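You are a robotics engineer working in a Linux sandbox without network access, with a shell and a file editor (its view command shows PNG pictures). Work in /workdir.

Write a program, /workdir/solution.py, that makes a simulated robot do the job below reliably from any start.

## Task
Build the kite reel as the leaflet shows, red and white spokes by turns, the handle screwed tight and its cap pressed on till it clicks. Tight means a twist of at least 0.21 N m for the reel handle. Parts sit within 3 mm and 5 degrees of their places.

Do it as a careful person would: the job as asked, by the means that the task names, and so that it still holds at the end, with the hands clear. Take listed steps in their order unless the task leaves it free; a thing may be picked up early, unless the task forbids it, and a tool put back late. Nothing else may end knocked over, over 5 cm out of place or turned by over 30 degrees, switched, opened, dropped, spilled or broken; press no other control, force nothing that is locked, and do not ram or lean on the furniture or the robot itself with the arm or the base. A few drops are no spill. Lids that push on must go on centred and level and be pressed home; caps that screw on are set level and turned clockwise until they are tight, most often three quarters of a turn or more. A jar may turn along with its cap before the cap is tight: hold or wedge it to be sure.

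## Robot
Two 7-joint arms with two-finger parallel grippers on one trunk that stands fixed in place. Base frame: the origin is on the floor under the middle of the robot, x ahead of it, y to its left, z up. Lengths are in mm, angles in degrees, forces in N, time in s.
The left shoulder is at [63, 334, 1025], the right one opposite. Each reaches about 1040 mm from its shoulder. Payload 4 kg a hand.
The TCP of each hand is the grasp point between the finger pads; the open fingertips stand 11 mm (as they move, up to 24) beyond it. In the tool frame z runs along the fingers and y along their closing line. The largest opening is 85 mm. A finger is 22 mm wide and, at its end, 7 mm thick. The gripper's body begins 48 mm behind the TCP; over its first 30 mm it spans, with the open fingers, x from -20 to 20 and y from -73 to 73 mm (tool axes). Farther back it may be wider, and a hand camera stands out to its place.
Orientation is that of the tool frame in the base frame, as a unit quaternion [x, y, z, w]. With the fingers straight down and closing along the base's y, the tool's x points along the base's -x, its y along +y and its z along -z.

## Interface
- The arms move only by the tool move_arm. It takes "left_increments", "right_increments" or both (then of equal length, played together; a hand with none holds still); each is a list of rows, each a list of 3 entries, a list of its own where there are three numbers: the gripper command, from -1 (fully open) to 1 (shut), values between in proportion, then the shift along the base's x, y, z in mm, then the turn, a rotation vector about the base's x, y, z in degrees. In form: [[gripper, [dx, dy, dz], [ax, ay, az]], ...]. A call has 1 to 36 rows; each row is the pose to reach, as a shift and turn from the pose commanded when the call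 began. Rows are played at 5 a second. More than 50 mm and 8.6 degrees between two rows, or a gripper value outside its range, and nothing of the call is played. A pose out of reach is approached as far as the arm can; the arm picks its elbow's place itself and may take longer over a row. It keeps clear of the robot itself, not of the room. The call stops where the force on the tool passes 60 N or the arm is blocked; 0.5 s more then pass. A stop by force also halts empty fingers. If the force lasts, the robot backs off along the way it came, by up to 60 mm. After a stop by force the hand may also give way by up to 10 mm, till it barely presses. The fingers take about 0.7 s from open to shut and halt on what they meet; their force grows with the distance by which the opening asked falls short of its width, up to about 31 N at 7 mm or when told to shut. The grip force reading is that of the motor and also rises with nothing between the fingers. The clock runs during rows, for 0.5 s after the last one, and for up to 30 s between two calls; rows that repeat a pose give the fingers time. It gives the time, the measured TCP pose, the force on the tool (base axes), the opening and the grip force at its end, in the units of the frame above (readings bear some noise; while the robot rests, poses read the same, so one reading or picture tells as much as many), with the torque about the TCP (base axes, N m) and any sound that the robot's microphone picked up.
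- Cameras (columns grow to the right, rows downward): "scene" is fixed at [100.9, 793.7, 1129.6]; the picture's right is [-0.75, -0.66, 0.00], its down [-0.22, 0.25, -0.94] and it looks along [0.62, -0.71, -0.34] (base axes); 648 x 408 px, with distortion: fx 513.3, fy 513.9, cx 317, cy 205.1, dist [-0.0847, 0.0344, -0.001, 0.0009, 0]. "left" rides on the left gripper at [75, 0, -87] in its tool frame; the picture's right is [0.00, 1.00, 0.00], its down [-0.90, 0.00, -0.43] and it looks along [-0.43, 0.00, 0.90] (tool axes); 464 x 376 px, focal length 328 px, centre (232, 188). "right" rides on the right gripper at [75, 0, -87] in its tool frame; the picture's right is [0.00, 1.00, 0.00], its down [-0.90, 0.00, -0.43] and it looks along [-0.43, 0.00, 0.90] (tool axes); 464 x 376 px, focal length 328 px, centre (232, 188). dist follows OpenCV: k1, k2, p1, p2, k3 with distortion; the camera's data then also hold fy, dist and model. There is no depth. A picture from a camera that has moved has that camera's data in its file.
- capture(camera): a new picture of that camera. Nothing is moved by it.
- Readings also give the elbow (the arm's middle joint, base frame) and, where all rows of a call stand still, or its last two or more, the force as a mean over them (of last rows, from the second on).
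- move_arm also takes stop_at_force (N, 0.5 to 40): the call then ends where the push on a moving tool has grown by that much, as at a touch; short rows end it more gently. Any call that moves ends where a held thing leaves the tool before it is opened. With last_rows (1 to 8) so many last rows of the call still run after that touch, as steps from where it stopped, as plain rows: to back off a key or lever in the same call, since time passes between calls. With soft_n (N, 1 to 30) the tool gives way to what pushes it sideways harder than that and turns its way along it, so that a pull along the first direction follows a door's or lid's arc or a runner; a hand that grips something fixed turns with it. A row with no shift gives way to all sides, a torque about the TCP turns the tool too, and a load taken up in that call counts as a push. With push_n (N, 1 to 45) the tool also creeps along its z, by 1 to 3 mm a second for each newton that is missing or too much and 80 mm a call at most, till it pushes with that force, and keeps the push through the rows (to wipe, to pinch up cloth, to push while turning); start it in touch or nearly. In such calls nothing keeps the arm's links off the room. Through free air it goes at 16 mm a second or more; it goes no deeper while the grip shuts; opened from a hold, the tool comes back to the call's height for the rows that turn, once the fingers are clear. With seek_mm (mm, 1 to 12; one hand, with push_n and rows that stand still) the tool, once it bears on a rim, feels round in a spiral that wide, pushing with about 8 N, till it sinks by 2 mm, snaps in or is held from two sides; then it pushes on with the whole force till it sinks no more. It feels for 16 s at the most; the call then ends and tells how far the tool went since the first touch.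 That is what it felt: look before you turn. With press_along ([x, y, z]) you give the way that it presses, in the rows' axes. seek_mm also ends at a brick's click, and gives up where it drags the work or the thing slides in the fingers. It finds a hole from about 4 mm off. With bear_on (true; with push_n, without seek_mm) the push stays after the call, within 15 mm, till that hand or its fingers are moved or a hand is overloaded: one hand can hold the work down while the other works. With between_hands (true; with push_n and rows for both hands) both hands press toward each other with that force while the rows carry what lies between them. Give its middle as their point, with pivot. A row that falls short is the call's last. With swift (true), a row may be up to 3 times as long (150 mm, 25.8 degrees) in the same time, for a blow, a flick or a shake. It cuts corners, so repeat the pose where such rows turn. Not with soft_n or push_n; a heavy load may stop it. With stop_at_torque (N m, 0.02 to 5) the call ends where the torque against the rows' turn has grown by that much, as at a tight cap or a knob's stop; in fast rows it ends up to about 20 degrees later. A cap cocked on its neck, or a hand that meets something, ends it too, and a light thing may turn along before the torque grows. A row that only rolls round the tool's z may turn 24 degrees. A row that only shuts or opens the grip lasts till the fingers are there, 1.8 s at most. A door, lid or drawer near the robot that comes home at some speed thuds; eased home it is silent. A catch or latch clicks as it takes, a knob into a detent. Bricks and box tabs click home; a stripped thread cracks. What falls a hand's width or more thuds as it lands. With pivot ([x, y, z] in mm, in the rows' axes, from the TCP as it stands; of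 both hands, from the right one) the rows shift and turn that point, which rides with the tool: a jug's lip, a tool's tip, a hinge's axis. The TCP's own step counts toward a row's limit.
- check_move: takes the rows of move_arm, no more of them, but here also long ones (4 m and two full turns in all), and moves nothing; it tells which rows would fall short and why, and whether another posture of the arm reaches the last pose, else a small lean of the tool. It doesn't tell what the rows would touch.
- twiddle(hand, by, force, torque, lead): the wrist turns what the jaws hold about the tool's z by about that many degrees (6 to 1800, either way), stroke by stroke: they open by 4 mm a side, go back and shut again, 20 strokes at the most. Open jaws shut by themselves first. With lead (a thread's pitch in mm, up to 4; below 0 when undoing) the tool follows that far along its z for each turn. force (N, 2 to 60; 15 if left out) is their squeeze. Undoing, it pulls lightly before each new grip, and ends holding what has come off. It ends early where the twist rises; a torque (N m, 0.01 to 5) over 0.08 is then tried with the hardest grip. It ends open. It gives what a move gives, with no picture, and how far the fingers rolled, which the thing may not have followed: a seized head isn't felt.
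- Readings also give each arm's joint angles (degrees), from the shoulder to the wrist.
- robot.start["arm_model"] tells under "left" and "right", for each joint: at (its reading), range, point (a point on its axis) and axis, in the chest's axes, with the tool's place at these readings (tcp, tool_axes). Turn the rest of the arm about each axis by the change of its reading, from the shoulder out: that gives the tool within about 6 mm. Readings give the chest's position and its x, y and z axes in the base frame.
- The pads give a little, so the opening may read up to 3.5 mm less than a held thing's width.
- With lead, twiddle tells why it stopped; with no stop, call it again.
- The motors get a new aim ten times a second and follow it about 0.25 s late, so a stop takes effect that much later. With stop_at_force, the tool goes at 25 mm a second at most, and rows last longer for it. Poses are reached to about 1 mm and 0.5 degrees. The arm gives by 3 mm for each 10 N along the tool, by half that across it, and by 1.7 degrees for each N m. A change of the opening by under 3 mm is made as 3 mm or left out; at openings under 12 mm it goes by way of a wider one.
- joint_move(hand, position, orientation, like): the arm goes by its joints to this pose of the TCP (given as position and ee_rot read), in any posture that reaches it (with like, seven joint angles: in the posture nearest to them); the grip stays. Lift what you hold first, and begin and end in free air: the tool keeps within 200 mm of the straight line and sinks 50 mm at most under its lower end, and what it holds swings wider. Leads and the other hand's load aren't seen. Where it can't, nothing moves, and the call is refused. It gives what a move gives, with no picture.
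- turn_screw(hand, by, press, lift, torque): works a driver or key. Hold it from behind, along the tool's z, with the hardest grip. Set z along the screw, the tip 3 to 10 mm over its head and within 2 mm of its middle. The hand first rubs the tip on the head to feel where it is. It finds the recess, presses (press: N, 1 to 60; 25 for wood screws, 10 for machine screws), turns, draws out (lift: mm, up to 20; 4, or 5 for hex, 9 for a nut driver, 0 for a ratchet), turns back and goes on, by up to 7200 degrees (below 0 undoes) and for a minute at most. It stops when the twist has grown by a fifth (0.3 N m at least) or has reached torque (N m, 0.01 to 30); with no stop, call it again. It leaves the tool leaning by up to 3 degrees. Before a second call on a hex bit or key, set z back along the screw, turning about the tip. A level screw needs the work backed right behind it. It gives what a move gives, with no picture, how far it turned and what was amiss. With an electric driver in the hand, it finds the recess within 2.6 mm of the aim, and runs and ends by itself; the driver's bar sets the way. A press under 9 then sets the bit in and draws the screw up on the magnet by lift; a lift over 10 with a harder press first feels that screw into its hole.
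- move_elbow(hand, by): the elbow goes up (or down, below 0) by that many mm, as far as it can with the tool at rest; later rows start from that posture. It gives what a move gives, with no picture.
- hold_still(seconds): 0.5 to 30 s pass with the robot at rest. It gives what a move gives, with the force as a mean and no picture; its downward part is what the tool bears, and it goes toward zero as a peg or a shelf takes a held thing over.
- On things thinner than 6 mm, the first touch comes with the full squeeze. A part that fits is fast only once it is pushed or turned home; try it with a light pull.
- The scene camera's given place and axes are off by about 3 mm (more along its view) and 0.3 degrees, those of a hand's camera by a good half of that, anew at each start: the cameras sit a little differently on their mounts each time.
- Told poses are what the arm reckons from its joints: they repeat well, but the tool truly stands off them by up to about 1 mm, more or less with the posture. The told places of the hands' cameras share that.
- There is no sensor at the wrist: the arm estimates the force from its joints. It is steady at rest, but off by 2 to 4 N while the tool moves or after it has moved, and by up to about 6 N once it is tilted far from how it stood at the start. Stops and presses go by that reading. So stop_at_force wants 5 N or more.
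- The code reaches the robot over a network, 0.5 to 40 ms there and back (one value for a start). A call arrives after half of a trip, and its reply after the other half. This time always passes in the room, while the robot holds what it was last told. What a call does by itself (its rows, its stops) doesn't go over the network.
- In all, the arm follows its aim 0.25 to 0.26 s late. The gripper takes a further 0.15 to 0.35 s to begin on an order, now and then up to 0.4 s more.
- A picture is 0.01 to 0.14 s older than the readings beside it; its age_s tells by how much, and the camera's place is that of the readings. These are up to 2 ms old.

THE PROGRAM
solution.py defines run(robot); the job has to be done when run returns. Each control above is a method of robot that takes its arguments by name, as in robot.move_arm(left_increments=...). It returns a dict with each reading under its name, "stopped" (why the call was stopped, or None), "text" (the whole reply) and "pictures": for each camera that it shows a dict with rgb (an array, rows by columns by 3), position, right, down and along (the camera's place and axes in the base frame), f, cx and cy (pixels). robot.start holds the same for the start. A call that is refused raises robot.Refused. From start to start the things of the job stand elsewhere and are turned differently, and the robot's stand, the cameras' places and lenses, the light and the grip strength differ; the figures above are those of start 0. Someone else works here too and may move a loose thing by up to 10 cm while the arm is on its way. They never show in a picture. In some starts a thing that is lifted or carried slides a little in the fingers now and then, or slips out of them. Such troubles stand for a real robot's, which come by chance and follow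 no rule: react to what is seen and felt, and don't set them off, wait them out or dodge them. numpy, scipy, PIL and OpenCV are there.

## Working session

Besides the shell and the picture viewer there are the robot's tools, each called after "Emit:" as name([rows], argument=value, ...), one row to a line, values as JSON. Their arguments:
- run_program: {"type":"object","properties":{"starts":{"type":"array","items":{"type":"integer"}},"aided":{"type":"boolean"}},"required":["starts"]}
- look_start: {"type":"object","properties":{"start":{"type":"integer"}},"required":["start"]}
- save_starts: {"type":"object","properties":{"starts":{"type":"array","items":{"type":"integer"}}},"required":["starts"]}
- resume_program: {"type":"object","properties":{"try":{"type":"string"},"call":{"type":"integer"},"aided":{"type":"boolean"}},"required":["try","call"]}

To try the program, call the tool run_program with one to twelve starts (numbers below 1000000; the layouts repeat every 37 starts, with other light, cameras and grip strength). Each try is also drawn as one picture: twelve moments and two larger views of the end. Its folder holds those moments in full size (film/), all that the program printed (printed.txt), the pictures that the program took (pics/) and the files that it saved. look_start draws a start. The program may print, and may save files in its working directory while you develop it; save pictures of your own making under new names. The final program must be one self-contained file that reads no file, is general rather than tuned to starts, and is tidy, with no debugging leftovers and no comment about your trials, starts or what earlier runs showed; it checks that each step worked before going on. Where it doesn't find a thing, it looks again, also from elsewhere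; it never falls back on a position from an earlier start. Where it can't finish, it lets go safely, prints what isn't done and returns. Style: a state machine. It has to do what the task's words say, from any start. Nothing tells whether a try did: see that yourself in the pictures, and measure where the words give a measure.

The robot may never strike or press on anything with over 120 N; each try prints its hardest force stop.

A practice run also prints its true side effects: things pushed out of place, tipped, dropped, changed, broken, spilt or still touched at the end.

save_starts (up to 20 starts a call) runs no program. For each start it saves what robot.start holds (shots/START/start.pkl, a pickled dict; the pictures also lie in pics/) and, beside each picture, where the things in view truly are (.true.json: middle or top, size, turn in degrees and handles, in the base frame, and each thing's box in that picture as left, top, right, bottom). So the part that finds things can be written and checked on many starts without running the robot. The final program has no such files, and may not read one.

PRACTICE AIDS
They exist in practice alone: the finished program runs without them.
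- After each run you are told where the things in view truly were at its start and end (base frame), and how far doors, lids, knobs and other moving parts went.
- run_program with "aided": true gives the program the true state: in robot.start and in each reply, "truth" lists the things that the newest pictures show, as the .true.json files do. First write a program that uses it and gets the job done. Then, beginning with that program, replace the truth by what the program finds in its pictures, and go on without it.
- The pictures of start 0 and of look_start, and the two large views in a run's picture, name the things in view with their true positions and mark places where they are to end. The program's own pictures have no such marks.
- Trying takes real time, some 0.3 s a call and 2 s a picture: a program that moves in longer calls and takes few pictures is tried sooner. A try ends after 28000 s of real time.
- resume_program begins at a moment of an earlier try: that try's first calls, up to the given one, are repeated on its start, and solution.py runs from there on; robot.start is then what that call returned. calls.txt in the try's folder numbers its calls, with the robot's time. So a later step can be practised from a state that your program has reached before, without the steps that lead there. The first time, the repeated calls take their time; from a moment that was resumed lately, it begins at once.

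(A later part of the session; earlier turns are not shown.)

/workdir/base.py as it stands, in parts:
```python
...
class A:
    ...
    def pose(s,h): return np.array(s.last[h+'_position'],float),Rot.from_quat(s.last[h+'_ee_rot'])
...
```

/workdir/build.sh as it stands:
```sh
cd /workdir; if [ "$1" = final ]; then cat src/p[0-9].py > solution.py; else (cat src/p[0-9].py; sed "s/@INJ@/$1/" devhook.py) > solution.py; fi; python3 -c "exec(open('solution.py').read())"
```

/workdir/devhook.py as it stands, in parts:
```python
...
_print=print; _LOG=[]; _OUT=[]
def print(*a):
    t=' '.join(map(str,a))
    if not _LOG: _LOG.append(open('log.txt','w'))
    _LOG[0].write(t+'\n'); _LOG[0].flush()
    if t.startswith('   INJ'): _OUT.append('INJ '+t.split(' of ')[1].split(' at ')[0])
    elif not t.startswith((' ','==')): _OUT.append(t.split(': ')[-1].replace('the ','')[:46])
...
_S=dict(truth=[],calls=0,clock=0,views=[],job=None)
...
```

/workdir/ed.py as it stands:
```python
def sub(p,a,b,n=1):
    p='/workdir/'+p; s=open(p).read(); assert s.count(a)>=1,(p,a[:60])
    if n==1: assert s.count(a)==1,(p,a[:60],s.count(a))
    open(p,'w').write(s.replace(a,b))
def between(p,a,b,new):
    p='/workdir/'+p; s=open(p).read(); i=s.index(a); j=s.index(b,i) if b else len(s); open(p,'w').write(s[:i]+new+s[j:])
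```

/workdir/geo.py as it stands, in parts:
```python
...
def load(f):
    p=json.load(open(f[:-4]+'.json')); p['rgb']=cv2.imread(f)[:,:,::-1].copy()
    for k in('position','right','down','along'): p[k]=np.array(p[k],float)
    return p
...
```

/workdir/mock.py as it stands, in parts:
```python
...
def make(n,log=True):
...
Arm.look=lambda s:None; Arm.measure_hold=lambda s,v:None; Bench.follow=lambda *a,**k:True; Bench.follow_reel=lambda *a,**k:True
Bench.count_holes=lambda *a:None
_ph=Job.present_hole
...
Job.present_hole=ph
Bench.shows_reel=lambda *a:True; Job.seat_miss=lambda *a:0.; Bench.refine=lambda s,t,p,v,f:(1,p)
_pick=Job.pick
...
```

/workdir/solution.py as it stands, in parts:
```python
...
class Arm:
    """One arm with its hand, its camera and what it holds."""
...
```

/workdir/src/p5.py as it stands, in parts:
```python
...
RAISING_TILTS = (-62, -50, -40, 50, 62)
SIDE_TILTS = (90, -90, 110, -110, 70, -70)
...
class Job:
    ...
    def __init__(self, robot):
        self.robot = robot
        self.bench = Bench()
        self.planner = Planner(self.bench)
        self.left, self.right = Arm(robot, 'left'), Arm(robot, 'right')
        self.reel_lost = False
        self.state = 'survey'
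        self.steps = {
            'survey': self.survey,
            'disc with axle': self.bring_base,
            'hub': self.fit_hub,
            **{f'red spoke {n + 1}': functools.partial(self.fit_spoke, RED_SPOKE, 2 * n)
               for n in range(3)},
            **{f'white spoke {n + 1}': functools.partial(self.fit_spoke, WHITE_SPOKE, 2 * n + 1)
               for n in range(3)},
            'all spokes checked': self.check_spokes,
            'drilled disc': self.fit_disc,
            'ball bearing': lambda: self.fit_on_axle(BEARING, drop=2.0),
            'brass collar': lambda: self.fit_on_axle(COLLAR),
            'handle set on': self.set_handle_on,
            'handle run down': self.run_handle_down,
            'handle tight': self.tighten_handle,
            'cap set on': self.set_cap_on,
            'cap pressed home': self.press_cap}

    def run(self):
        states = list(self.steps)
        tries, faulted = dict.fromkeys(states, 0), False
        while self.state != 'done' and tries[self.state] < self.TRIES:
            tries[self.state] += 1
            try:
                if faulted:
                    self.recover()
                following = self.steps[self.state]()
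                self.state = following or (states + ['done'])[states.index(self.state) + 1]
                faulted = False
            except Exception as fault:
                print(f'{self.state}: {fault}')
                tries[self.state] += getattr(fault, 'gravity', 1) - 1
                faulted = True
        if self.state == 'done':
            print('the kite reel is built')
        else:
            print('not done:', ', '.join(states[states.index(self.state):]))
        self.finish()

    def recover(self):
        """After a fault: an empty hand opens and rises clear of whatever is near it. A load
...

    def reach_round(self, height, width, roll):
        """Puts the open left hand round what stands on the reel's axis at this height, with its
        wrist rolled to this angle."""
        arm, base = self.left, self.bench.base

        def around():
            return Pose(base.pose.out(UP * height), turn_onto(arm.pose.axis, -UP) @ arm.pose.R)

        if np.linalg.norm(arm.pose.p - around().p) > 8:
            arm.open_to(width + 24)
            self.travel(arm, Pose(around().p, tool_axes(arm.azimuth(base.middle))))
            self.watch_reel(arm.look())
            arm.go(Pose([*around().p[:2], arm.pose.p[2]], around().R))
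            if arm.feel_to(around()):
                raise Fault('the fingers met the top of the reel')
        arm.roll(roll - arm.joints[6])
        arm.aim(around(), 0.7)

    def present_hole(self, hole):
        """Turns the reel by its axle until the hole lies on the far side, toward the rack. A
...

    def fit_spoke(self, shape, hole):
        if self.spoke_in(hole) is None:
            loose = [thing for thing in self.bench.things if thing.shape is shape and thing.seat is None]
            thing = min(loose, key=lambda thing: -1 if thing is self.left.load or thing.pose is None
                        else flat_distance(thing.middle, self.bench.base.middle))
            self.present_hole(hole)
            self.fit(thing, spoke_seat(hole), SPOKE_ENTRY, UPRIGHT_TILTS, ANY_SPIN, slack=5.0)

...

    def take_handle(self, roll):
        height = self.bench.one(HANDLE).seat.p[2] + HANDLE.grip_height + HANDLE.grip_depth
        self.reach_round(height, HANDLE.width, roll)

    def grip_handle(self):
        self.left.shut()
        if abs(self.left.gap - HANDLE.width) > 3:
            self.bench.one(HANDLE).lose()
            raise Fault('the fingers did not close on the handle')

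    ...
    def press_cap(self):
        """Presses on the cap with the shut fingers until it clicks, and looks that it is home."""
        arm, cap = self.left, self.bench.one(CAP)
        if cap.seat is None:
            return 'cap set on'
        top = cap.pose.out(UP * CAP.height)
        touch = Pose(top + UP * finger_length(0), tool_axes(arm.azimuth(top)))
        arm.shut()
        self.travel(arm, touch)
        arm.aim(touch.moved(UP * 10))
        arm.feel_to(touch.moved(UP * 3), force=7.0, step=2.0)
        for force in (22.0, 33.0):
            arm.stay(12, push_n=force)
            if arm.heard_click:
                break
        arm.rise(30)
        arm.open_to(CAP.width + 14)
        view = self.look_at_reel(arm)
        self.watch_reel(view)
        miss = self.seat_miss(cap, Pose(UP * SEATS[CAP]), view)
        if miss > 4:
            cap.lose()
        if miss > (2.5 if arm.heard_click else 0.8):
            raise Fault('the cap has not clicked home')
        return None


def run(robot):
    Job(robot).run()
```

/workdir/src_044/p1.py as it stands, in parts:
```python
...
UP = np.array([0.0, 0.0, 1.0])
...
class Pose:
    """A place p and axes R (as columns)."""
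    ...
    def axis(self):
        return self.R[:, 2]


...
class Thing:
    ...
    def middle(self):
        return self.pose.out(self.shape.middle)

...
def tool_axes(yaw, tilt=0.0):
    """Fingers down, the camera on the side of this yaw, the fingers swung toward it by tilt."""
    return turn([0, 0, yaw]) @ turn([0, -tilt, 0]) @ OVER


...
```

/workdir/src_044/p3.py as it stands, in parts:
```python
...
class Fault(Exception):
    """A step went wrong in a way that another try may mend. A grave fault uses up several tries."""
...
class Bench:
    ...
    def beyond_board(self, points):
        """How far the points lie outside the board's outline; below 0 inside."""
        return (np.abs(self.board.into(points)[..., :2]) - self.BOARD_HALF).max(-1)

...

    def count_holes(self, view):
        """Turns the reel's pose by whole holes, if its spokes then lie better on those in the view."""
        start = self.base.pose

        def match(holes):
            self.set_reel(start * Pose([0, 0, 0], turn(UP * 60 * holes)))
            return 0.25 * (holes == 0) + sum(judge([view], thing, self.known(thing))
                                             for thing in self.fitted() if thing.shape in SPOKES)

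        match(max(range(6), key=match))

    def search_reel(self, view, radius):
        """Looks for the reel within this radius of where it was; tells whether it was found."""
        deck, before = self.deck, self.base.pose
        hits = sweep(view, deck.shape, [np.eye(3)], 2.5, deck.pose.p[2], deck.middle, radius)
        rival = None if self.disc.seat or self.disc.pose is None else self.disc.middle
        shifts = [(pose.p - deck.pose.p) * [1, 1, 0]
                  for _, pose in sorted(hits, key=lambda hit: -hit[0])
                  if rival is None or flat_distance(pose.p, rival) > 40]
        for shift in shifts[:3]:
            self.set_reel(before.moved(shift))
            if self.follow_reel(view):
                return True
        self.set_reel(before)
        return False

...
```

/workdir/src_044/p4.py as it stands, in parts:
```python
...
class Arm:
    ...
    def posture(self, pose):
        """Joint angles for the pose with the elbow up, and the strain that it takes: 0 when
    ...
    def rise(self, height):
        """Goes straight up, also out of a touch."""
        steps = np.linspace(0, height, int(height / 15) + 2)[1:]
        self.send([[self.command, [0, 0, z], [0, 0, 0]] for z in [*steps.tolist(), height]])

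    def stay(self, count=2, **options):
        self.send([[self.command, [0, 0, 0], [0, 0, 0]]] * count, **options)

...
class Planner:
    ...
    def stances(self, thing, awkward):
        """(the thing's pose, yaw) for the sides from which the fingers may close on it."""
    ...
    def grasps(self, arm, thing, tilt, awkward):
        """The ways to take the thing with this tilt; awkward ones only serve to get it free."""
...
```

```bash
cd /workdir && for s in 242 246; do grep "count_holes\|^[a-z].*: \|follow_reel.*" runs/044_start$s/log.txt | grep -B1 "count_holes\|^[a-z].*: " | grep -v "^--" | cut -c1-130 | head -34; echo; done; grep -h "seat_miss cap" -B3 runs/04[234]_*/log.txt runs/039_*/log.txt runs/036_*/log.txt | grep -A2 "stay" | grep -v follow_reel | paste - - - | awk '{print $7,$8,$9,$10,$11,$12,$13,$14, $(NF-2),$(NF-1)}' | head -60
```

```text
   #76 follow_reel True 0.87 [637.7 129.5 743.9] 15.8 [637.7 129.5 812.4]
   #76 count_holes 15.8
   #107 follow_reel True 0.88 [636.8 128.8 744.1] -110.2 [636.8 128.8 812.6]
   #107 count_holes -50.2
   #137 follow_reel True 0.90 [635.5 127.7 744. ] 168.2 [635.5 127.7 812.5]
   #137 count_holes 168.2
   #172 follow_reel True 0.83 [634.9 126.1 744.2] -26.6 [634.9 126.1 812.7]
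   #172 count_holes -26.6
   #182 follow_reel False 0.09 [634.9 126.1 744.2] -26.6 [634.9 126.1 812.7]
white spoke 1: the reel is not to be seen
   #199 follow_reel False 0.16 [633.7 113.2 744.1] -24.7 [633.7 113.2 812.6]
white spoke 1: the reel is not to be seen
white spoke 1: the white spoke slipped out of the left hand
   #294 follow_reel False 0.14 [632.3 104.6 744.4] -28.7 [632.3 104.6 812.9]
white spoke 1: the reel is not to be seen
   #312 follow_reel False 0.09 [633.1  97.9 744. ] -39.5 [633.1  97.9 812.5]
white spoke 1: the reel is not to be seen
white spoke 1: the white spoke slipped out of the left hand
   #390 follow_reel False 0.11 [635.8  85.6 744.3] -45.5 [635.8  85.6 812.8]
white spoke 1: the reel is not to be seen
   #409 follow_reel False 0.09 [635.   76.2 743.8] -50.8 [635.   76.2 812.3]
white spoke 1: the reel is not to be seen
   #428 follow_reel False 0.11 [631.1  67.4 743.7] -55.1 [631.1  67.4 812.2]
white spoke 1: the reel is not to be seen
   #447 follow_reel False 0.10 [626.1  59.7 743.6] -60.5 [626.1  59.7 812.1]
white spoke 1: the reel is not to be seen
   #468 follow_reel False 0.09 [621.5  46.9 744.2] -69.7 [621.5  46.9 812.7]
white spoke 1: the reel is not to be seen
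   #503 follow_reel True 0.54 [616.2  35.2 744.2] -91.1 [616.2  35.2 812.7]
white spoke 1: the white spoke could not be lined up
not done: white spoke 1, white spoke 2, white spoke 3, all spokes checked, drilled disc, ball bearing, brass collar, handle set on

   #77 follow_reel True 0.84 [636.6  63.7 744.3] 26.5 [636.6  63.7 812.8]
   #77 count_holes 26.5
   #108 follow_reel True 0.87 [637.2  64.1 744.1] -81.7 [637.2  64.1 812.6]
   #108 count_holes -81.7
   #137 follow_reel True 0.87 [637.8  64.3 744.3] 163.0 [637.8  64.3 812.8]
   #137 count_holes 163.0
   #172 follow_reel True 0.87 [637.8  65.2 744.2] -27.1 [637.8  65.2 812.7]
   #172 count_holes -27.1
   #183 follow_reel False 0.11 [637.8  65.2 744.2] -27.1 [637.8  65.2 812.7]
white spoke 1: the reel is not to be seen
   #202 follow_reel False 0.12 [639.   55.9 743.7] -31.8 [639.   55.9 812.2]
white spoke 1: the reel is not to be seen
   #223 follow_reel False 0.16 [638.4  39.6 744.2] -35.0 [638.4  39.6 812.7]
white spoke 1: the reel is not to be seen
   #242 follow_reel False 0.13 [636.5  32.8 743.6] -44.9 [636.5  32.8 812.1]
white spoke 1: the reel is not to be seen
   #261 follow_reel False 0.17 [637.3  23.4 743.6] -44.9 [637.3  23.4 812.1]
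white spoke 1: the reel is not to be seen
   #280 follow_reel False 0.15 [637.8  18.  743.4] -55.2 [637.8  18.  811.9]
white spoke 1: the reel is not to be seen
   #301 follow_reel False 0.17 [634.    6.1 744.4] -67.6 [634.    6.1 812.9]
white spoke 1: the reel is not to be seen
   #350 follow_reel True 0.71 [624.6   5.5 744.1] -66.8 [624.6   5.5 812.6]
white spoke 1: the reel has been moved
   #363 follow_reel True 0.71 [625.3   5.7 744.3] -41.0 [625.3   5.7 812.8]
   #363 count_holes -41.0
   #408 follow_reel True 0.90 [620.6   7.4 744.3] -40.6 [620.6   7.4 812.8]
white spoke 1: the white spoke does not sit in its place
   #448 follow_reel True 0.78 [620.9   8.6 744.4] -133.8 [620.9   8.6 812.9]
   #448 count_holes -133.8
   #461 follow_reel False 0.17 [620.9   8.6 744.4] -133.8 [620.9   8.6 812.9]
white spoke 2: the reel is not to be seen
   #520 follow_reel True 0.75 [618.7  -6.  743.8] 73.9 [618.7  -6.  812.3]
   #520 count_holes 133.9

996.9] F [-2.8 1.1 21.3] #445 seat_miss cap 0.94 -0.7
999. ] F [-5.3 2. 22. ] #487 0.86 -1.3
998.6] F [-3.5 -0.4 22. ] #432 seat_miss 0.89 0.4
997.8] F [-2.7 0.7 21.4] #475 seat_miss cap 0.89 -1.2
998.4] F [-0.8 0.3 21.9] #452 seat_miss cap 0.90 -0.0
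998.1] F [-3.6 0.7 21.6] #443 seat_miss cap 0.85 0.1
999. ] F [-3. 1.3 22.7] #457 seat_miss 0.89 -0.2
999.6] F [-2.1 1.9 21.5] #585 seat_miss cap 0.91 0.1
998.7] F [-2.4 1.7 22.8] #461 seat_miss cap 0.87 0.2
998.4] F [-3.7 1.5 21.7] #537 seat_miss cap 0.87 0.2
999.7] F [-3.1 0.5 21.5] #417 seat_miss cap 0.93 0.2
998.3] F [-3. 2. 22.3] #420 seat_miss cap 0.92 -0.6
997.9] F [-1.6 1.6 21.4] #437 seat_miss cap 0.91 0.3
998.7] F [-5.2 2.1 21.7] #435 seat_miss cap 0.88 -0.5
998.4] F [-1.1 1.7 21.6] #454 seat_miss cap 0.92 0.4
998.6] F [-5.6 -0.6 21.3] #425 seat_miss cap 0.82 -0.4
998.4] F [-3.7 1.6 21.6] #411 seat_miss cap 0.85 1.0
998.8] F [-2.8 1. 22.2] #448 seat_miss cap 0.93 -0.1
998.6] F [-3.1 1.5 21.5] #456 seat_miss cap 0.90 -0.2
998.7] F [ 0.5 -0.9 22. ] #551 0.93 -0.5
999.1] F [-5. 1.7 22.5] #484 seat_miss cap 0.89 0.5
999.9] F [-2.8 0.8 21.5] #501 seat_miss cap 0.85 1.4
998.5] F [-5. -0.3 21.8] #559 seat_miss cap 0.90 -0.4
998.4] F [-3.8 0.6 21.9] #543 seat_miss cap 0.90 -0.8
998.5] F [-3.3 0.5 22. ] #529 seat_miss 0.88 -0.5
999.2] F [-3.4 2.1 20.9] #510 seat_miss cap 0.87 0.1
998.9] F [-3.9 0.5 21.9] #523 seat_miss cap 0.88 -0.7
998.8] F [-1.2 2.8 23. ] #419 seat_miss 0.94 -0.2
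998.8] F [-0.7 -0.6 22.2] #422 seat_miss cap 0.89 -0.8
998.4] F [-3.2 2.7 22. ] #460 seat_miss 0.89 -0.9
998.7] F [-3.8 1.5 21.6] #445 seat_miss cap 0.90 -0.3
998.9] F [-2.6 2.5 22.3] #428 seat_miss cap 0.94 0.1
998. ] F [-2.4 1.6 21.6] #443 seat_miss 0.91 0.3
998.9] F [-2. -0.6 22.6] #430 seat_miss cap 0.89 0.2
998.5] F [-1.1 2.9 21.4] #465 seat_miss cap 0.92 0.2
998.7] F [-2.6 2.8 21.1] #459 seat_miss cap 0.90 0.3
998.6] F [-3.3 -0.2 21.3] #406 seat_miss cap 0.81 0.1
998.9] F [-2.6 1.3 21.5] #424 seat_miss cap 0.90 0.2
998.9] F [-4.5 2.1 21.5] #411 seat_miss cap 0.90 -0.6
998.3] F [-1.8 2. 22. ] #395 seat_miss 0.88 -1.3
998.3] F [-3. 1.9 21.8] #422 seat_miss cap 0.89 -0.5
998.8] F [-1.9 1.1 21.7] #392 seat_miss cap 0.89 -0.8
998.5] F [-3.2 -0.4 21.9] #389 seat_miss cap 0.90 -0.8
999.5] F [-0.7 0. 22. ] #453 seat_miss 0.92 0.3
998.7] F [-4.2 1.6 21.8] #399 seat_miss cap 0.91 0.9
998.5] F [-4.2 4.4 22.1] #426 seat_miss cap 0.93 -0.0
998.8] F [-2.8 0.8 22.7] #402 seat_miss cap 0.91 -0.1
998.8] F [-0.3 2.4 22. ] #401 seat_miss cap 0.88
```

```bash
cd /workdir && for r in runs/03[3-9]_* runs/04[0-3]_*; do if [ -f $r/log.txt ] && ! grep -q INJECT $r/log.txt; then s=$(grep -c "has been moved\|not to be seen\|not where it had\|has moved" $r/log.txt); if [ $s -gt 0 ]; then echo "$r $(grep -c 'kite reel is built' $r/log.txt) $(grep "has been moved\|not to be seen\|not where it had\|has moved" $r/log.txt | cut -c1-60| uniq -c | tr -s ' ' | tr '\n' ',' | cut -c1-200)"; fi; fi; done; ls runs/044_start248 runs/044_start248/film; grep -n "snap" -B3 -A3 runs/044_start248/calls.txt | head -20
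```

```text
runs/034_start109 1  1 cap set on: the cap was not where it had been seen,
runs/036_start200 1  1 ball bearing: the ball bearing was not where it had been see,
runs/036_start202 1  1 cap set on: the cap was not where it had been seen,
runs/039_start226 1  1 drilled disc: the drilled disc was not where it had been see,
runs/039_start232 0  1 hub: the reel has been moved, 2 white spoke 2: the reel has been moved, 1 white spoke 2: the reel is not to be seen, 2 white spoke 2: the white spoke was not where it had been see,
runs/039_start233 1  1 hub: the reel has been moved,
runs/042_start212 0  1 hub: the reel has been moved,
runs/042_start217 1  1 ball bearing: the ball bearing was not where it had been see,
runs/042_start218 1  1 disc with axle: the disc with axle was not where it had been,
runs/042_start219 0  4 hub: the hub was not where it had been seen,
runs/042_start221 1  2 white spoke 1: the reel is not to be seen, 1 white spoke 1: the reel has been moved, 3 white spoke 1: the white spoke was not where it had been see,
runs/043_start236 0  2 white spoke 2: the white spoke was not where it had been see,
runs/043_start239 1  1 hub: the reel has been moved,
runs/043_start242 0  1 drilled disc: the drilled disc was not where it had been see, 1 handle set on: the reel has been moved,
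runs/044_start248:
calls.txt
film
film.png
log.txt
pics
printed.txt
solution.py
state_0.pkl
state_125.pkl
state_160.pkl
state_191.pkl
state_224.pkl
state_259.pkl
state_261.pkl
state_280.pkl
state_298.pkl
state_320.pkl
state_374.pkl
state_409.pkl
state_43.pkl
state_444.pkl
state_492.pkl
state_65.pkl
state_96.pkl
views.pkl

runs/044_start248/film:
00_0s.png
01_25s.png
02_79s.png
03_107s.png
04_157s.png
05_195s.png
06_278s.png
07_346s.png
08_478s.png
09_593s.png
10_781s.png
11_829s.png
```

```bash
cd /workdir && tail -14 runs/044_start248/calls.txt | cut -c1-250; cat runs/044_start248/printed.txt; ls runs/044_start248/pics | tail -4
```

```text
490 806.7 s move_arm
491 808.8 s move_arm
492 808.8 s capture
493 810.6 s move_arm
494 812.4 s move_arm
495 813.5 s move_arm
496 814.8 s move_arm
497 817.7 s move_arm
498 819.0 s move_arm
499 820.5 s move_arm
500 822.3 s move_arm
501 822.3 s capture
502 826.1 s move_arm
503 829.4 s move_arm
kite reel is built; end #503 t=829 real=2437
541_left.json
541_left.png
551_left.json
551_left.png
```

View /workdir/runs/044_start248/film.png

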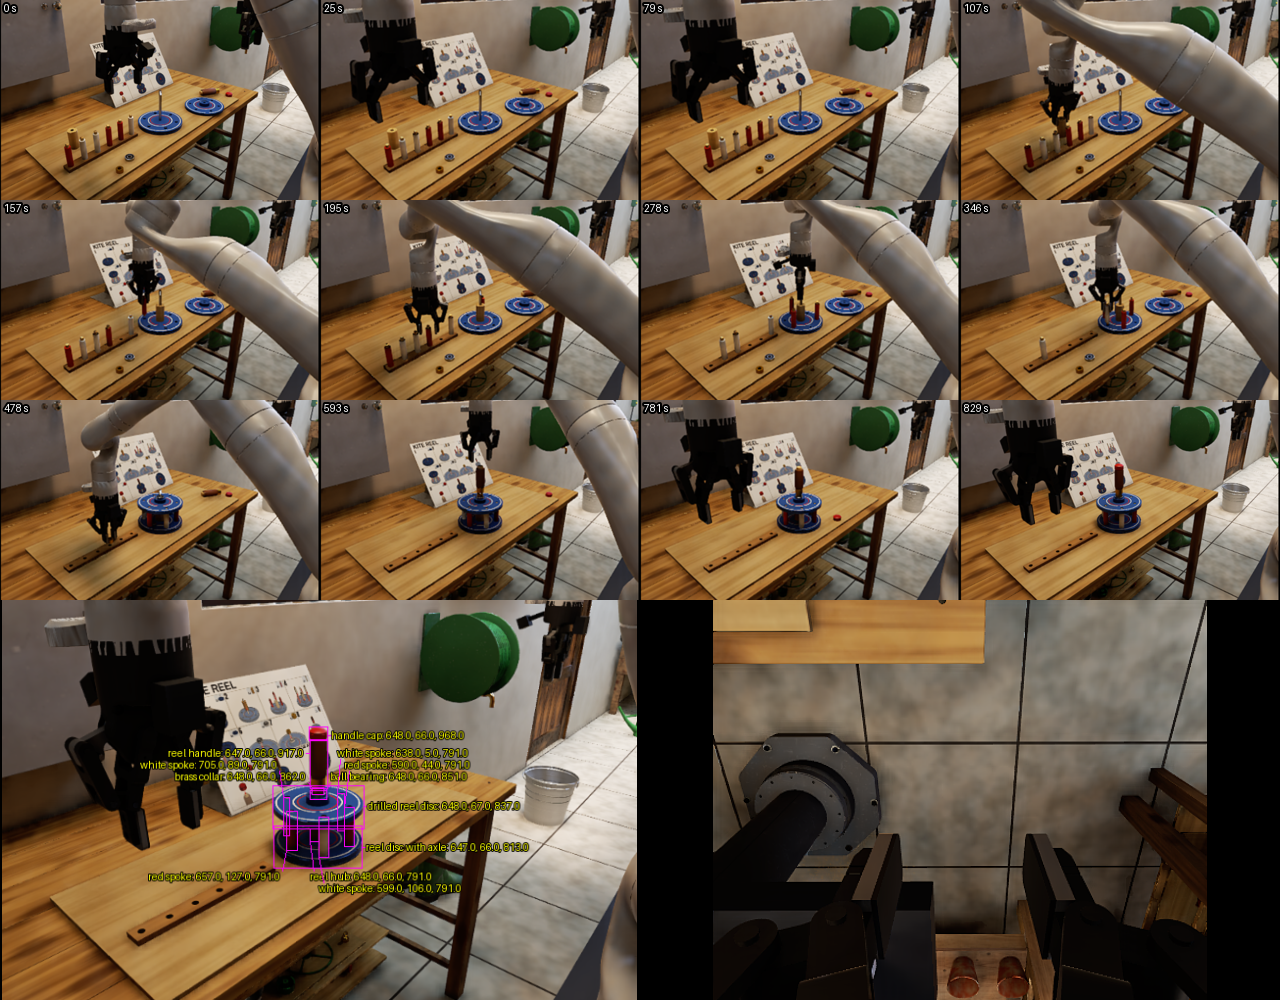

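```bash
cd /workdir && python3 - <<'E'
from ed import *
import re
s=open('src/p5.py').read()
old=open('src_043/p5.py').read()
# drop reach_round / present_hole, restore take_handle
a=s.index("    def reach_round("); b=s.index("    def fit_spoke(")
s=s[:a]+s[b:]
s=s.replace("            self.present_hole(hole)\n","")
a=s.index("    def take_handle("); b=s.index("    def grip_handle(")
a0=old.index("    def take_handle("); b0=old.index("    def grip_handle(")
s=s[:a]+old[a0:b0]+s[b:]
open('src/p5.py','w').write(s)
s=open('src/p3.py').read()
a=s.index("    def count_holes("); b=s.index("    def search_reel(")
open('src/p3.py','w').write(s[:a]+s[b:])
s=open('devhook.py').read()
s=re.sub(r"_wrap\(Bench,'count_holes'.*\n","",s); s=re.sub(r"_wrap\(Arm,'shut'.*\n","",s)
open('devhook.py','w').write(s)
s=open('mock.py').read()
a=s.index("Bench.count_holes="); b=s.index("Bench.shows_reel=")
open('mock.py','w').write(s[:a]+s[b:])
E
sh build.sh; echo runs/044_start248/state_492.pkl | sed 's#^#/workdir/#' > resume.txt
cat >> solution.py <<'E'
_ST=Arm.stay
def _st(s,*a,**k):
    _ST(s,*a,**k)
    if 'push_n' in k:
        r=s.robot.capture(camera='scene'); _print(k,s.pose.p,s.heard_click,[(x['name'],x['centre'],x['tilt']) for x in _S['truth'] if x['name'] in('handle cap','reel handle')])
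        if k['push_n']<30: s.heard_click=False
        else: s.heard_click=True
Arm.stay=_st
_RS=Arm.rise
def _rs(s,h):
    _RS(s,h); r=s.robot.capture(camera='scene'); _print('rise',s.pose.p,[(x['name'],x['centre'],x['tilt']) for x in _S['truth'] if x['name'] in('handle cap','reel handle')])
Arm.rise=_rs
E
```

```text
(no output)
```

Emit:
resume_program(try="044_start248", call=492, aided=true)

```text
start 248: the program ran to its end; ended at 832 s after 15 calls; force stops 0; side effects: none; picture: runs/045_start248/film.png
truly, at the start (base frame, mm): reel disc with axle middle [638.0, 70.0, 813.0], turned -90.0 degrees; reel hub middle [742.0, 379.0, 776.0], turned 25.0 degrees; drilled reel disc middle [591.0, -168.0, 757.0], turned -91.0 degrees; ball bearing middle [561.0, 298.0, 748.0], turned 101.0 degrees; brass collar middle [538.0, 357.0, 750.0], turned -56.0 degrees; red spoke middle [653.0, 445.0, 787.0], turned -90.0 degrees; white spoke middle [653.0, 397.0, 787.0], turned -90.0 degrees; red spoke middle [653.0, 253.0, 787.0], turned -90.0 degrees; white spoke middle [653.0, 349.0, 787.0], turned -90.0 degrees; red spoke middle [653.0, 301.0, 787.0], turned -90.0 degrees; white spoke middle [653.0, 205.0, 787.0], turned -90.0 degrees; reel handle middle [649.0, -304.0, 760.0], turned -123.0 degrees; handle cap middle [570.0, -357.0, 752.0], turned 168.0 degrees; reel parts board middle [688.0, 70.0, 745.0], turned -90.0 degrees
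truly, at the end (base frame, mm): reel disc with axle middle [648.0, 66.0, 813.0], turned -39.0 degrees; reel hub middle [648.0, 66.0, 791.0], turned 47.0 degrees; drilled reel disc middle [648.0, 67.0, 837.0], turned -98.0 degrees; ball bearing middle [648.0, 66.0, 851.0], turned 61.0 degrees; brass collar middle [648.0, 66.0, 862.0], turned -94.0 degrees; red spoke middle [696.0, 28.0, 791.0], turned 51.0 degrees; white spoke middle [599.0, 106.0, 791.0], turned -129.0 degrees; red spoke middle [657.0, 127.0, 791.0], turned -9.0 degrees; white spoke middle [706.0, 89.0, 791.0], turned 110.0 degrees; red spoke middle [590.0, 44.0, 791.0], turned 110.0 degrees; white spoke middle [638.0, 5.0, 791.0], turned 141.0 degrees; reel handle middle [648.0, 66.0, 917.0], turned -172.0 degrees; handle cap middle [648.0, 66.0, 966.0], turned 145.0 degrees
truly, parts that move: meter cupboard door turns from 0 (shut) to 105 (open) degrees: 0 at the start, 0 to 0 on the way, 0 at the end
{'push_n': 22.0} [648.9  65.6 998.7] True [('reel handle', [647.0, 66.0, 917.0], 0), ('handle cap', [647.0, 66.0, 966.0], 0)]
{'push_n': 33.0} [648.9  65.6 998.6] False [('reel handle', [648.0, 66.0, 917.0], 0), ('handle cap', [648.0, 66.0, 966.0], 0)]
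rise [ 648.4   66.6 1003.1] [('reel handle', [648.0, 66.0, 917.0], 0), ('handle cap', [648.0, 66.0, 966.0], 0)]
kite reel is built; end #507 t=832 real=69
```

```bash
cd /workdir && python3 - <<'E'
from ed import *
sub('src/p5.py',"""        for force in (22.0, 33.0):
            arm.stay(12, push_n=force)
            if arm.heard_click:
                break
        arm.rise(30)
""","""        for force in (22.0, 32.0):
            arm.stay(12, push_n=force)
        arm.rise(45)
""")
sub('src/p5.py',"""        if miss > (2.5 if arm.heard_click else 0.8):
            raise Fault('the cap has not clicked home')
        return None
""","""        signs = arm.heard_click + (miss < 0.9)
        if miss > 2.5 or signs < (2 if self.tries[self.state] < 3 else 1):
            raise Fault('the cap has not clicked home')
        return None
""")
between('src/p5.py',"    def run(self):","        if self.state == 'done':","""    def run(self):
        states, faulted = list(self.steps), False
        while self.state != 'done' and self.tries[self.state] < self.TRIES:
            self.tries[self.state] += 1
            try:
                if faulted:
                    self.recover()
                following = self.steps[self.state]()
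                self.state = following or (states + ['done'])[states.index(self.state) + 1]
                faulted = False
            except Exception as fault:
                print(f'{self.state}: {fault}')
                self.tries[self.state] += getattr(fault, 'gravity', 1) - 1
                faulted = True
""")
sub('src/p5.py',"        self.state = 'survey'\n","        self.state, self.tries = 'survey', collections.Counter()\n")
E
cat ed.py; sed -n 50,72p src/p5.py; sh build.sh; cat t25.py | head -30; grep -n "tool_axes" -A8 src/p1.py | head -30; cat dev.py | head -50
```

```text
def sub(p,a,b,n=1):
    p='/workdir/'+p; s=open(p).read(); assert s.count(a)>=1,(p,a[:60])
    if n==1: assert s.count(a)==1,(p,a[:60],s.count(a))
    open(p,'w').write(s.replace(a,b))
def between(p,a,b,new):
    p='/workdir/'+p; s=open(p).read(); i=s.index(a); j=s.index(b,i) if b else len(s); open(p,'w').write(s[:i]+new+s[j:])

    def run(self):
        states, faulted = list(self.steps), False
        while self.state != 'done' and self.tries[self.state] < self.TRIES:
            self.tries[self.state] += 1
            try:
                if faulted:
                    self.recover()
                following = self.steps[self.state]()
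                self.state = following or (states + ['done'])[states.index(self.state) + 1]
                faulted = False
            except Exception as fault:
                print(f'{self.state}: {fault}')
                self.tries[self.state] += getattr(fault, 'gravity', 1) - 1
                faulted = True
        if self.state == 'done':
            print('the kite reel is built')
        else:
            print('not done:', ', '.join(states[states.index(self.state):]))
        self.finish()

    def recover(self):
        """After a fault: an empty hand opens and rises clear of whatever is near it. A load
# the reel is moved by up to 100 mm while the hub is on its way
exec(open('mock.py').read().split("if __name__")[0])
import io,contextlib
rng=np.random.default_rng(1)
for n in map(int,sys.argv[1:]):
  for rep in range(3):
    m,j,b=make(n); m.log=[]
    for k in list(j.steps)[3:]: j.steps[k]=lambda:None
    done=[]
    def review():
        if done or j.left.load.shape is not HUB: return
        for _ in range(200):
            p=b.base.pose.moved(heading(rng.uniform(-70,30))*rng.uniform(60,100)); t=Thing(BASE,p)
            if b.beyond_board(p.p)<-60 and b.beyond_rack(p.p)>88 and min(t.distances(o.skin).min() for o in b.known(b.base))>3: break
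        else: p=b.base.pose
        done.append(p.p); b.set_reel(p); raise Fault('moved')
    j.review=review
    j.state='disc with axle'; j.TRIES=5
    f=io.StringIO()
    with contextlib.redirect_stdout(f): j.run()
    print(n,done[0][:2].round(),'->',b.base.pose.p[:2].round(),round(flat_distance(b.base.pose.p,j.left.shoulder)),' '.join(m.log),f.getvalue().replace('hub: moved\n','').replace('the kite reel is built\n','').replace('\n','; ')[:150],'BAD' if m.bad else '',flush=True)
291:def tool_axes(yaw, tilt=0.0):
292-    """Fingers down, the camera on the side of this yaw, the fingers swung toward it by tilt."""
293-    return turn([0, 0, yaw]) @ turn([0, -tilt, 0]) @ OVER
294-
295-
296-def finger_length(gap):
297-    return 24 - 13 * (gap / 85) ** 2.5
298-
299-
import pickle,json,glob,sys,time
import numpy as np, cv2
np.set_printoptions(precision=2,suppress=True,linewidth=200)
exec(''.join(open(f).read() for f in sorted(glob.glob('/workdir/src/p[0-9].py'))))
from geo import save
CAM_IN_TOOL=Pose([75,0,-87],Rotation.from_matrix(np.array([[0,1,0],[-0.9034,0,-0.4288],[-0.4288,0,0.9034]]).T).as_matrix())
def loadview(f,gap=85,err=Pose([0,0,0])):
    p=json.load(open(f[:-4]+'.json')); p['rgb']=cv2.imread(f)[:,:,::-1].copy()
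    v=View(p,'left' if 'left' in f else 'right',None,gap,err); v.tool=v.told*CAM_IN_TOOL.inverse(); v.raw=p['rgb']; return v
def overlay(v,things,k=3,crop=None,others=(),gamma=0.7,pad=20):
    im=cv2.resize((255*(v.raw/255.)**gamma).astype(np.uint8),None,fx=k,fy=k,interpolation=cv2.INTER_CUBIC)
    allp=[]
    for t in things:
        pts,n=v.outline(t,[o for o in list(things)+list(others) if o is not t])
        px=v.project(t.pose.out(pts)); allp.append(px)
        for q in px: cv2.circle(im,tuple(np.round((q+.5)*k-.5).astype(int)),1 if k>1 else 0,(0,255,0),-1)
    if crop:
        px=np.concatenate(allp)
        if len(px)==0: return im[:10,:10]
        c=(px.min(0)+px.max(0))/2*k; x0=int(np.clip(c[0]-crop/2,0,max(0,im.shape[1]-crop))); y0=int(np.clip(c[1]-crop/2,0,max(0,im.shape[0]-crop)))
        im=im[y0:y0+crop,x0:x0+crop]
    return im
SH={'reel disc with axle':BASE,'reel hub':HUB,'drilled reel disc':DISC,'ball bearing':BEARING,'brass collar':COLLAR,'red spoke':RED_SPOKE,'white spoke':WHITE_SPOKE,'reel handle':HANDLE,'handle cap':CAP}
def resid(views,t,others=()):
    out={}
    for v in views:
        pts,n,e=v.outline(t,others,spacing=2)
        if len(pts)==0: continue
        o,s=v.edge_peaks(v.project(t.pose.out(pts)),n,3)
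        w=s*np.exp(-.5*(o/1.5)**2); k=w.argmax(1); i=np.arange(len(k))
        # sign: radial outward
        rad=pts.copy(); rad[:,2]=0
        hole=e==-1
        if hole.any():
            a=np.round(np.arctan2(rad[hole,1],rad[hole,0])/(np.pi/3))*np.pi/3; rad[hole]-=ring(62.,0.,a)
        rad=unit(rad)
        dr=((v.project(t.pose.out(pts+.1*rad))-v.project(t.pose.out(pts)))*n).sum(1)/.1
        dz=((v.project(t.pose.out(pts+.1*UP))-v.project(t.pose.out(pts)))*n).sum(1)/.1
        for ee in np.unique(e):
            m=e==ee; out.setdefault(ee,[]).append(np.c_[dr[m],dz[m],o[i,k][m],w[i,k][m]])
    for ee in sorted(out):
        d=np.concatenate(out[ee]); A=d[:,:2]*d[:,3:]; b=d[:,2]*d[:,3]
        if ee%2 and ee>0: A[:,1]=0
        x=np.linalg.solve(A.T@A+np.eye(2)*2,A.T@b)
        print('  ', 'holes' if ee<0 else (('side' if ee%2 else 'ring'),tuple(t.shape.corners[ee//2].tolist())),len(d),'str %.2f'%d[:,3].mean(),'dr,dz',x)
def dataset(pat='runs/0[12][09]_start1*/data.pkl'):
    for f in sorted(glob.glob(pat)):
        D=pickle.load(open(f,'rb')); V=[]; T={}
        for d in D:
            v=View(d['pic'],d['hand'],Pose(d['pos'],Rotation.from_quat(d['rot']).as_matrix()),d['gap'],Pose([0,0,0])); v.raw=d['pic']['rgb']; v.hand=d['hand']; V.append(v)
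```

```bash
cd /workdir && cat > t30.py <<'E'
exec(open('mock.py').read().split("if __name__")[0])
import io,contextlib
d=pickle.load(open('runs/044_start236/state_330.pkl','rb'))
V=pickle.load(open('runs/044_start236/views.pkl','rb'))
v=[v for v in V if v['n']>=328][0]
v=[v for v in V if v['n']>=338][0]
m,j,b=make(236%37); m.log=[]
for t,p in zip(b.things,v['things']): t.pose=None if p is None else Pose(*p)
for t,(p,s,l) in zip(b.things,d['things']): t.seat=None if s is None else Pose(*s)
b.board=Pose(*v['board'])
th=[t for t in b.things if t.pose is not None and t.middle[0]>880][0]
print(th.middle,th.pose.axis,th.lean,b.board.p,b.beyond_board(th.middle))
for tilts,aw in ((RAISING_TILTS,False),(SIDE_TILTS,False),(SIDE_TILTS+(130,-130,50,-50),True)):
    for arm in (j.left,j.right):
        print(arm.side,aw,[(t,len(list(j.planner.grasps(arm,th,t,aw)))) for t in tilts])
for pose,yaw in j.planner.stances(th,True):
    for tilt in (50,-50,70,-70,90,110,130,-130):
        axes=tool_axes(yaw,tilt); tool=pose*Pose(UP*th.shape.grip_height-th.shape.grip_depth*axes[:,2],axes)
        if tool.axis[0]>0.3 and tool.axis[2]<-0.3: print(tilt,tool.axis,j.left.posture(tool))
E
python3 t30.py | cut -c1-200 | head -50; sed -n 95,150p src/p1.py
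```

```text
[918.13 189.39 743.9 ] [-0.04  1.   -0.  ] 90.0 [677.2  116.46 744.65] 70.70148131667256
left False [(-62, 0), (-50, 0), (-40, 0), (50, 0), (62, 0)]
right False [(-62, 0), (-50, 0), (-40, 0), (50, 0), (62, 0)]
left False [(90, 0), (-90, 0), (110, 0), (-110, 0), (70, 0), (-70, 0)]
right False [(90, 0), (-90, 0), (110, 0), (-110, 0), (70, 0), (-70, 0)]
left True [(90, 0), (-90, 0), (110, 0), (-110, 0), (70, 0), (-70, 0), (130, 0), (-130, 0), (50, 0), (-50, 0)]
right True [(90, 0), (-90, 0), (110, 0), (-110, 0), (70, 0), (-70, 0), (130, 0), (-130, 0), (50, 0), (-50, 0)]
50 [ 0.31 -0.63 -0.71] (array([ -6.03,  91.29,   0.  ,   6.04, -44.44,  70.53, -67.3 ]), inf)
70 [ 0.37 -0.33 -0.87] (array([  1.41,  87.37,   0.  ,   6.04, -20.59,  64.87, -84.57]), inf)
90 [ 0.37  0.02 -0.93] (array([   9.95,   85.98,    0.  ,    6.04,    4.97,   66.51, -103.38]), inf)
110 [ 0.34  0.36 -0.87] (array([  17.75,   87.37,    0.  ,    6.04,   27.28,   74.64, -118.55]), inf)
50 [ 0.43 -0.63 -0.65] (array([ -6.23,  86.99,   0.  ,  20.26, -52.5 ,  57.5 , -50.52]), np.float64(8.62864249631669))
70 [ 0.51 -0.32 -0.8 ] (array([  1.66,  74.84,   0.  ,  40.32, -31.52,  35.91, -67.12]), np.float64(3.614928181802146))
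90 [ 0.53  0.02 -0.85] (array([  10.82,   74.64,    0.  ,   37.51,   11.52,   37.09, -110.43]), np.float64(5.005499141471479))
110 [ 0.48  0.36 -0.8 ] (array([  19.01,   89.23,    0.  ,    6.04,   33.24,   65.71, -125.94]), inf)
130 [ 0.38  0.66 -0.65] (array([  24.68,   92.45,    0.  ,    6.04,   50.13,   80.49, -137.27]), inf)
-50 [ 0.31 -0.63 -0.71] (array([ -6.03,  91.29,   0.  ,   6.04, -44.44,  70.53, 112.7 ]), inf)
-70 [ 0.37 -0.33 -0.87] (array([  1.41,  87.37,   0.  ,   6.04, -20.59,  64.87,  95.43]), inf)
-50 [ 0.43 -0.63 -0.65] (array([ -6.23,  86.99,   0.  ,  20.26, -52.5 ,  57.5 , 129.48]), np.float64(12.156099426026405))
-70 [ 0.51 -0.32 -0.8 ] (array([  1.66,  74.84,   0.  ,  40.32, -31.52,  35.91, 112.88]), np.float64(4.817825807031066))
-130 [ 0.38  0.66 -0.65] (array([24.68, 92.45,  0.  ,  6.04, 50.13, 80.49, 42.73]), inf)
70 [ 0.34  0.36 -0.87] (array([20.68, 87.37,  0.  ,  6.04, 27.79, 75.99, 58.77]), inf)
90 [ 0.37  0.02 -0.93] (array([13.17, 86.  ,  0.  ,  6.04,  6.24, 66.8 , 73.13]), inf)
110 [ 0.37 -0.33 -0.87] (array([  4.77,  87.37,   0.  ,   6.04, -19.28,  63.73,  91.93]), inf)
130 [ 0.31 -0.63 -0.71] (array([ -2.75,  91.3 ,   0.  ,   6.04, -43.98,  68.25, 110.21]), inf)
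50 [ 0.38  0.66 -0.65] (array([27.36, 92.32,  0.  ,  6.04, 49.98, 82.61, 41.1 ]), inf)
70 [ 0.48  0.36 -0.8 ] (array([22.08, 89.19,  0.  ,  6.04, 34.05, 67.44, 51.31]), inf)
90 [ 0.53  0.02 -0.85] (array([14.25, 77.15,  0.  , 31.51, 13.26, 41.18, 65.78]), np.float64(5.777888154948474))
110 [ 0.51 -0.32 -0.8 ] (array([  5.24,  75.69,   0.  ,  38.25, -28.22,  35.35, 106.99]), np.float64(5.001454766287817))
130 [ 0.43 -0.63 -0.65] (array([ -2.77,  86.38,   0.  ,  21.71, -52.65,  54.36, 127.87]), np.float64(11.717514280634454))
-70 [ 0.34  0.36 -0.87] (array([  20.68,   87.37,    0.  ,    6.04,   27.79,   75.99, -121.23]), inf)
-130 [ 0.31 -0.63 -0.71] (array([ -2.75,  91.3 ,   0.  ,   6.04, -43.98,  68.25, -69.79]), inf)
-50 [ 0.38  0.66 -0.65] (array([  27.36,   92.32,    0.  ,    6.04,   49.98,   82.61, -138.9 ]), inf)
-70 [ 0.48  0.36 -0.8 ] (array([  22.08,   89.19,    0.  ,    6.04,   34.05,   67.44, -128.69]), inf)
-130 [ 0.43 -0.63 -0.65] (array([ -2.77,  86.38,   0.  ,  21.71, -52.65,  54.36, -52.13]), np.float64(8.415200630306893))


def ring(radius, height, angles):
    radius, height, angles = np.broadcast_arrays(radius, height, angles)
    return np.stack([radius * np.cos(angles), radius * np.sin(angles), height], -1)


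class Shape:
    """A turned part. Its profile lists (radius, height, paint of the stretch that follows),
    out along the bottom, up the side and in over the top. grip gives the width between the
    pads, the height at which they hold, and how far that spot lies beyond the TCP."""

    GRAIN = 0.25
    BORDER = 4.0

    def __init__(self, name, profile, grip, holes=None, two_way=False):
        self.name, self.holes, self.two_way = name, holes, two_way
        self.width, self.grip_height, self.grip_depth = grip
        self.corners = np.array([row[:2] for row in profile], float)
        self.paints = [row[2] for row in profile]
        self.runs = np.roll(self.corners, -1, 0) - self.corners
        self.normals = unit(self.runs[:, ::-1] * [1, -1])
        self.radius, self.height = self.corners.max(0)
        self.middle = UP * self.height / 2
        self.flip = Pose(UP * self.height, OVER)
        self.size = np.hypot(self.radius, self.height / 2)
        bend = (self.normals * np.roll(self.normals, 1, 0)).sum(1)
        self.creases = [bend[i] < 0.75 or paint != self.paints[i - 1]
                        for i, paint in enumerate(self.paints)]
        cells = (self.corners + [0, self.BORDER]) / self.GRAIN
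        section = np.zeros((cells.max(0)[::-1] + self.BORDER / self.GRAIN).astype(int), np.uint8)
        cv2.fillPoly(section, [np.round(cells).astype(np.int32)], 1)
        self.section = cv2.erode(section, np.ones((3, 3), np.uint8)) > 0
        self.skin, self.skin_normals, self.skin_paints = self.cover(max(2.5, self.size / 14))

    def cover(self, spacing):
        """Points spread over the surface, with their normals and paints."""
        points, normals, paints = [], [], []
        for corner, run, normal, paint in zip(self.corners, self.runs, self.normals, self.paints):
            steps = int(np.ceil(np.linalg.norm(run) / spacing)) if paint not in (None, 'bore') else 0
            for step in range(steps):
                radius, height = corner + run * (step + 0.5) / steps
                count = max(6, int(2 * np.pi * radius / spacing))
                angles = (np.arange(count) + step % 2 / 2) * 2 * np.pi / count
                points.append(ring(radius, height, angles))
                normals.append(ring(normal[0], normal[1], angles))
                paints += [paint] * count
        return np.concatenate(points), np.concatenate(normals), np.array(paints)

    def contains(self, points):
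        rows = ((points[..., 2] + self.BORDER) / self.GRAIN + 0.5).astype(int)
        columns = (np.hypot(points[..., 0], points[..., 1]) / self.GRAIN + 0.5).astype(int)
        return self.section[np.clip(rows, 0, self.section.shape[0] - 1),
                            np.minimum(columns, self.section.shape[1] - 1)]

    def outline(self, eye, spacing, holes=True):
```

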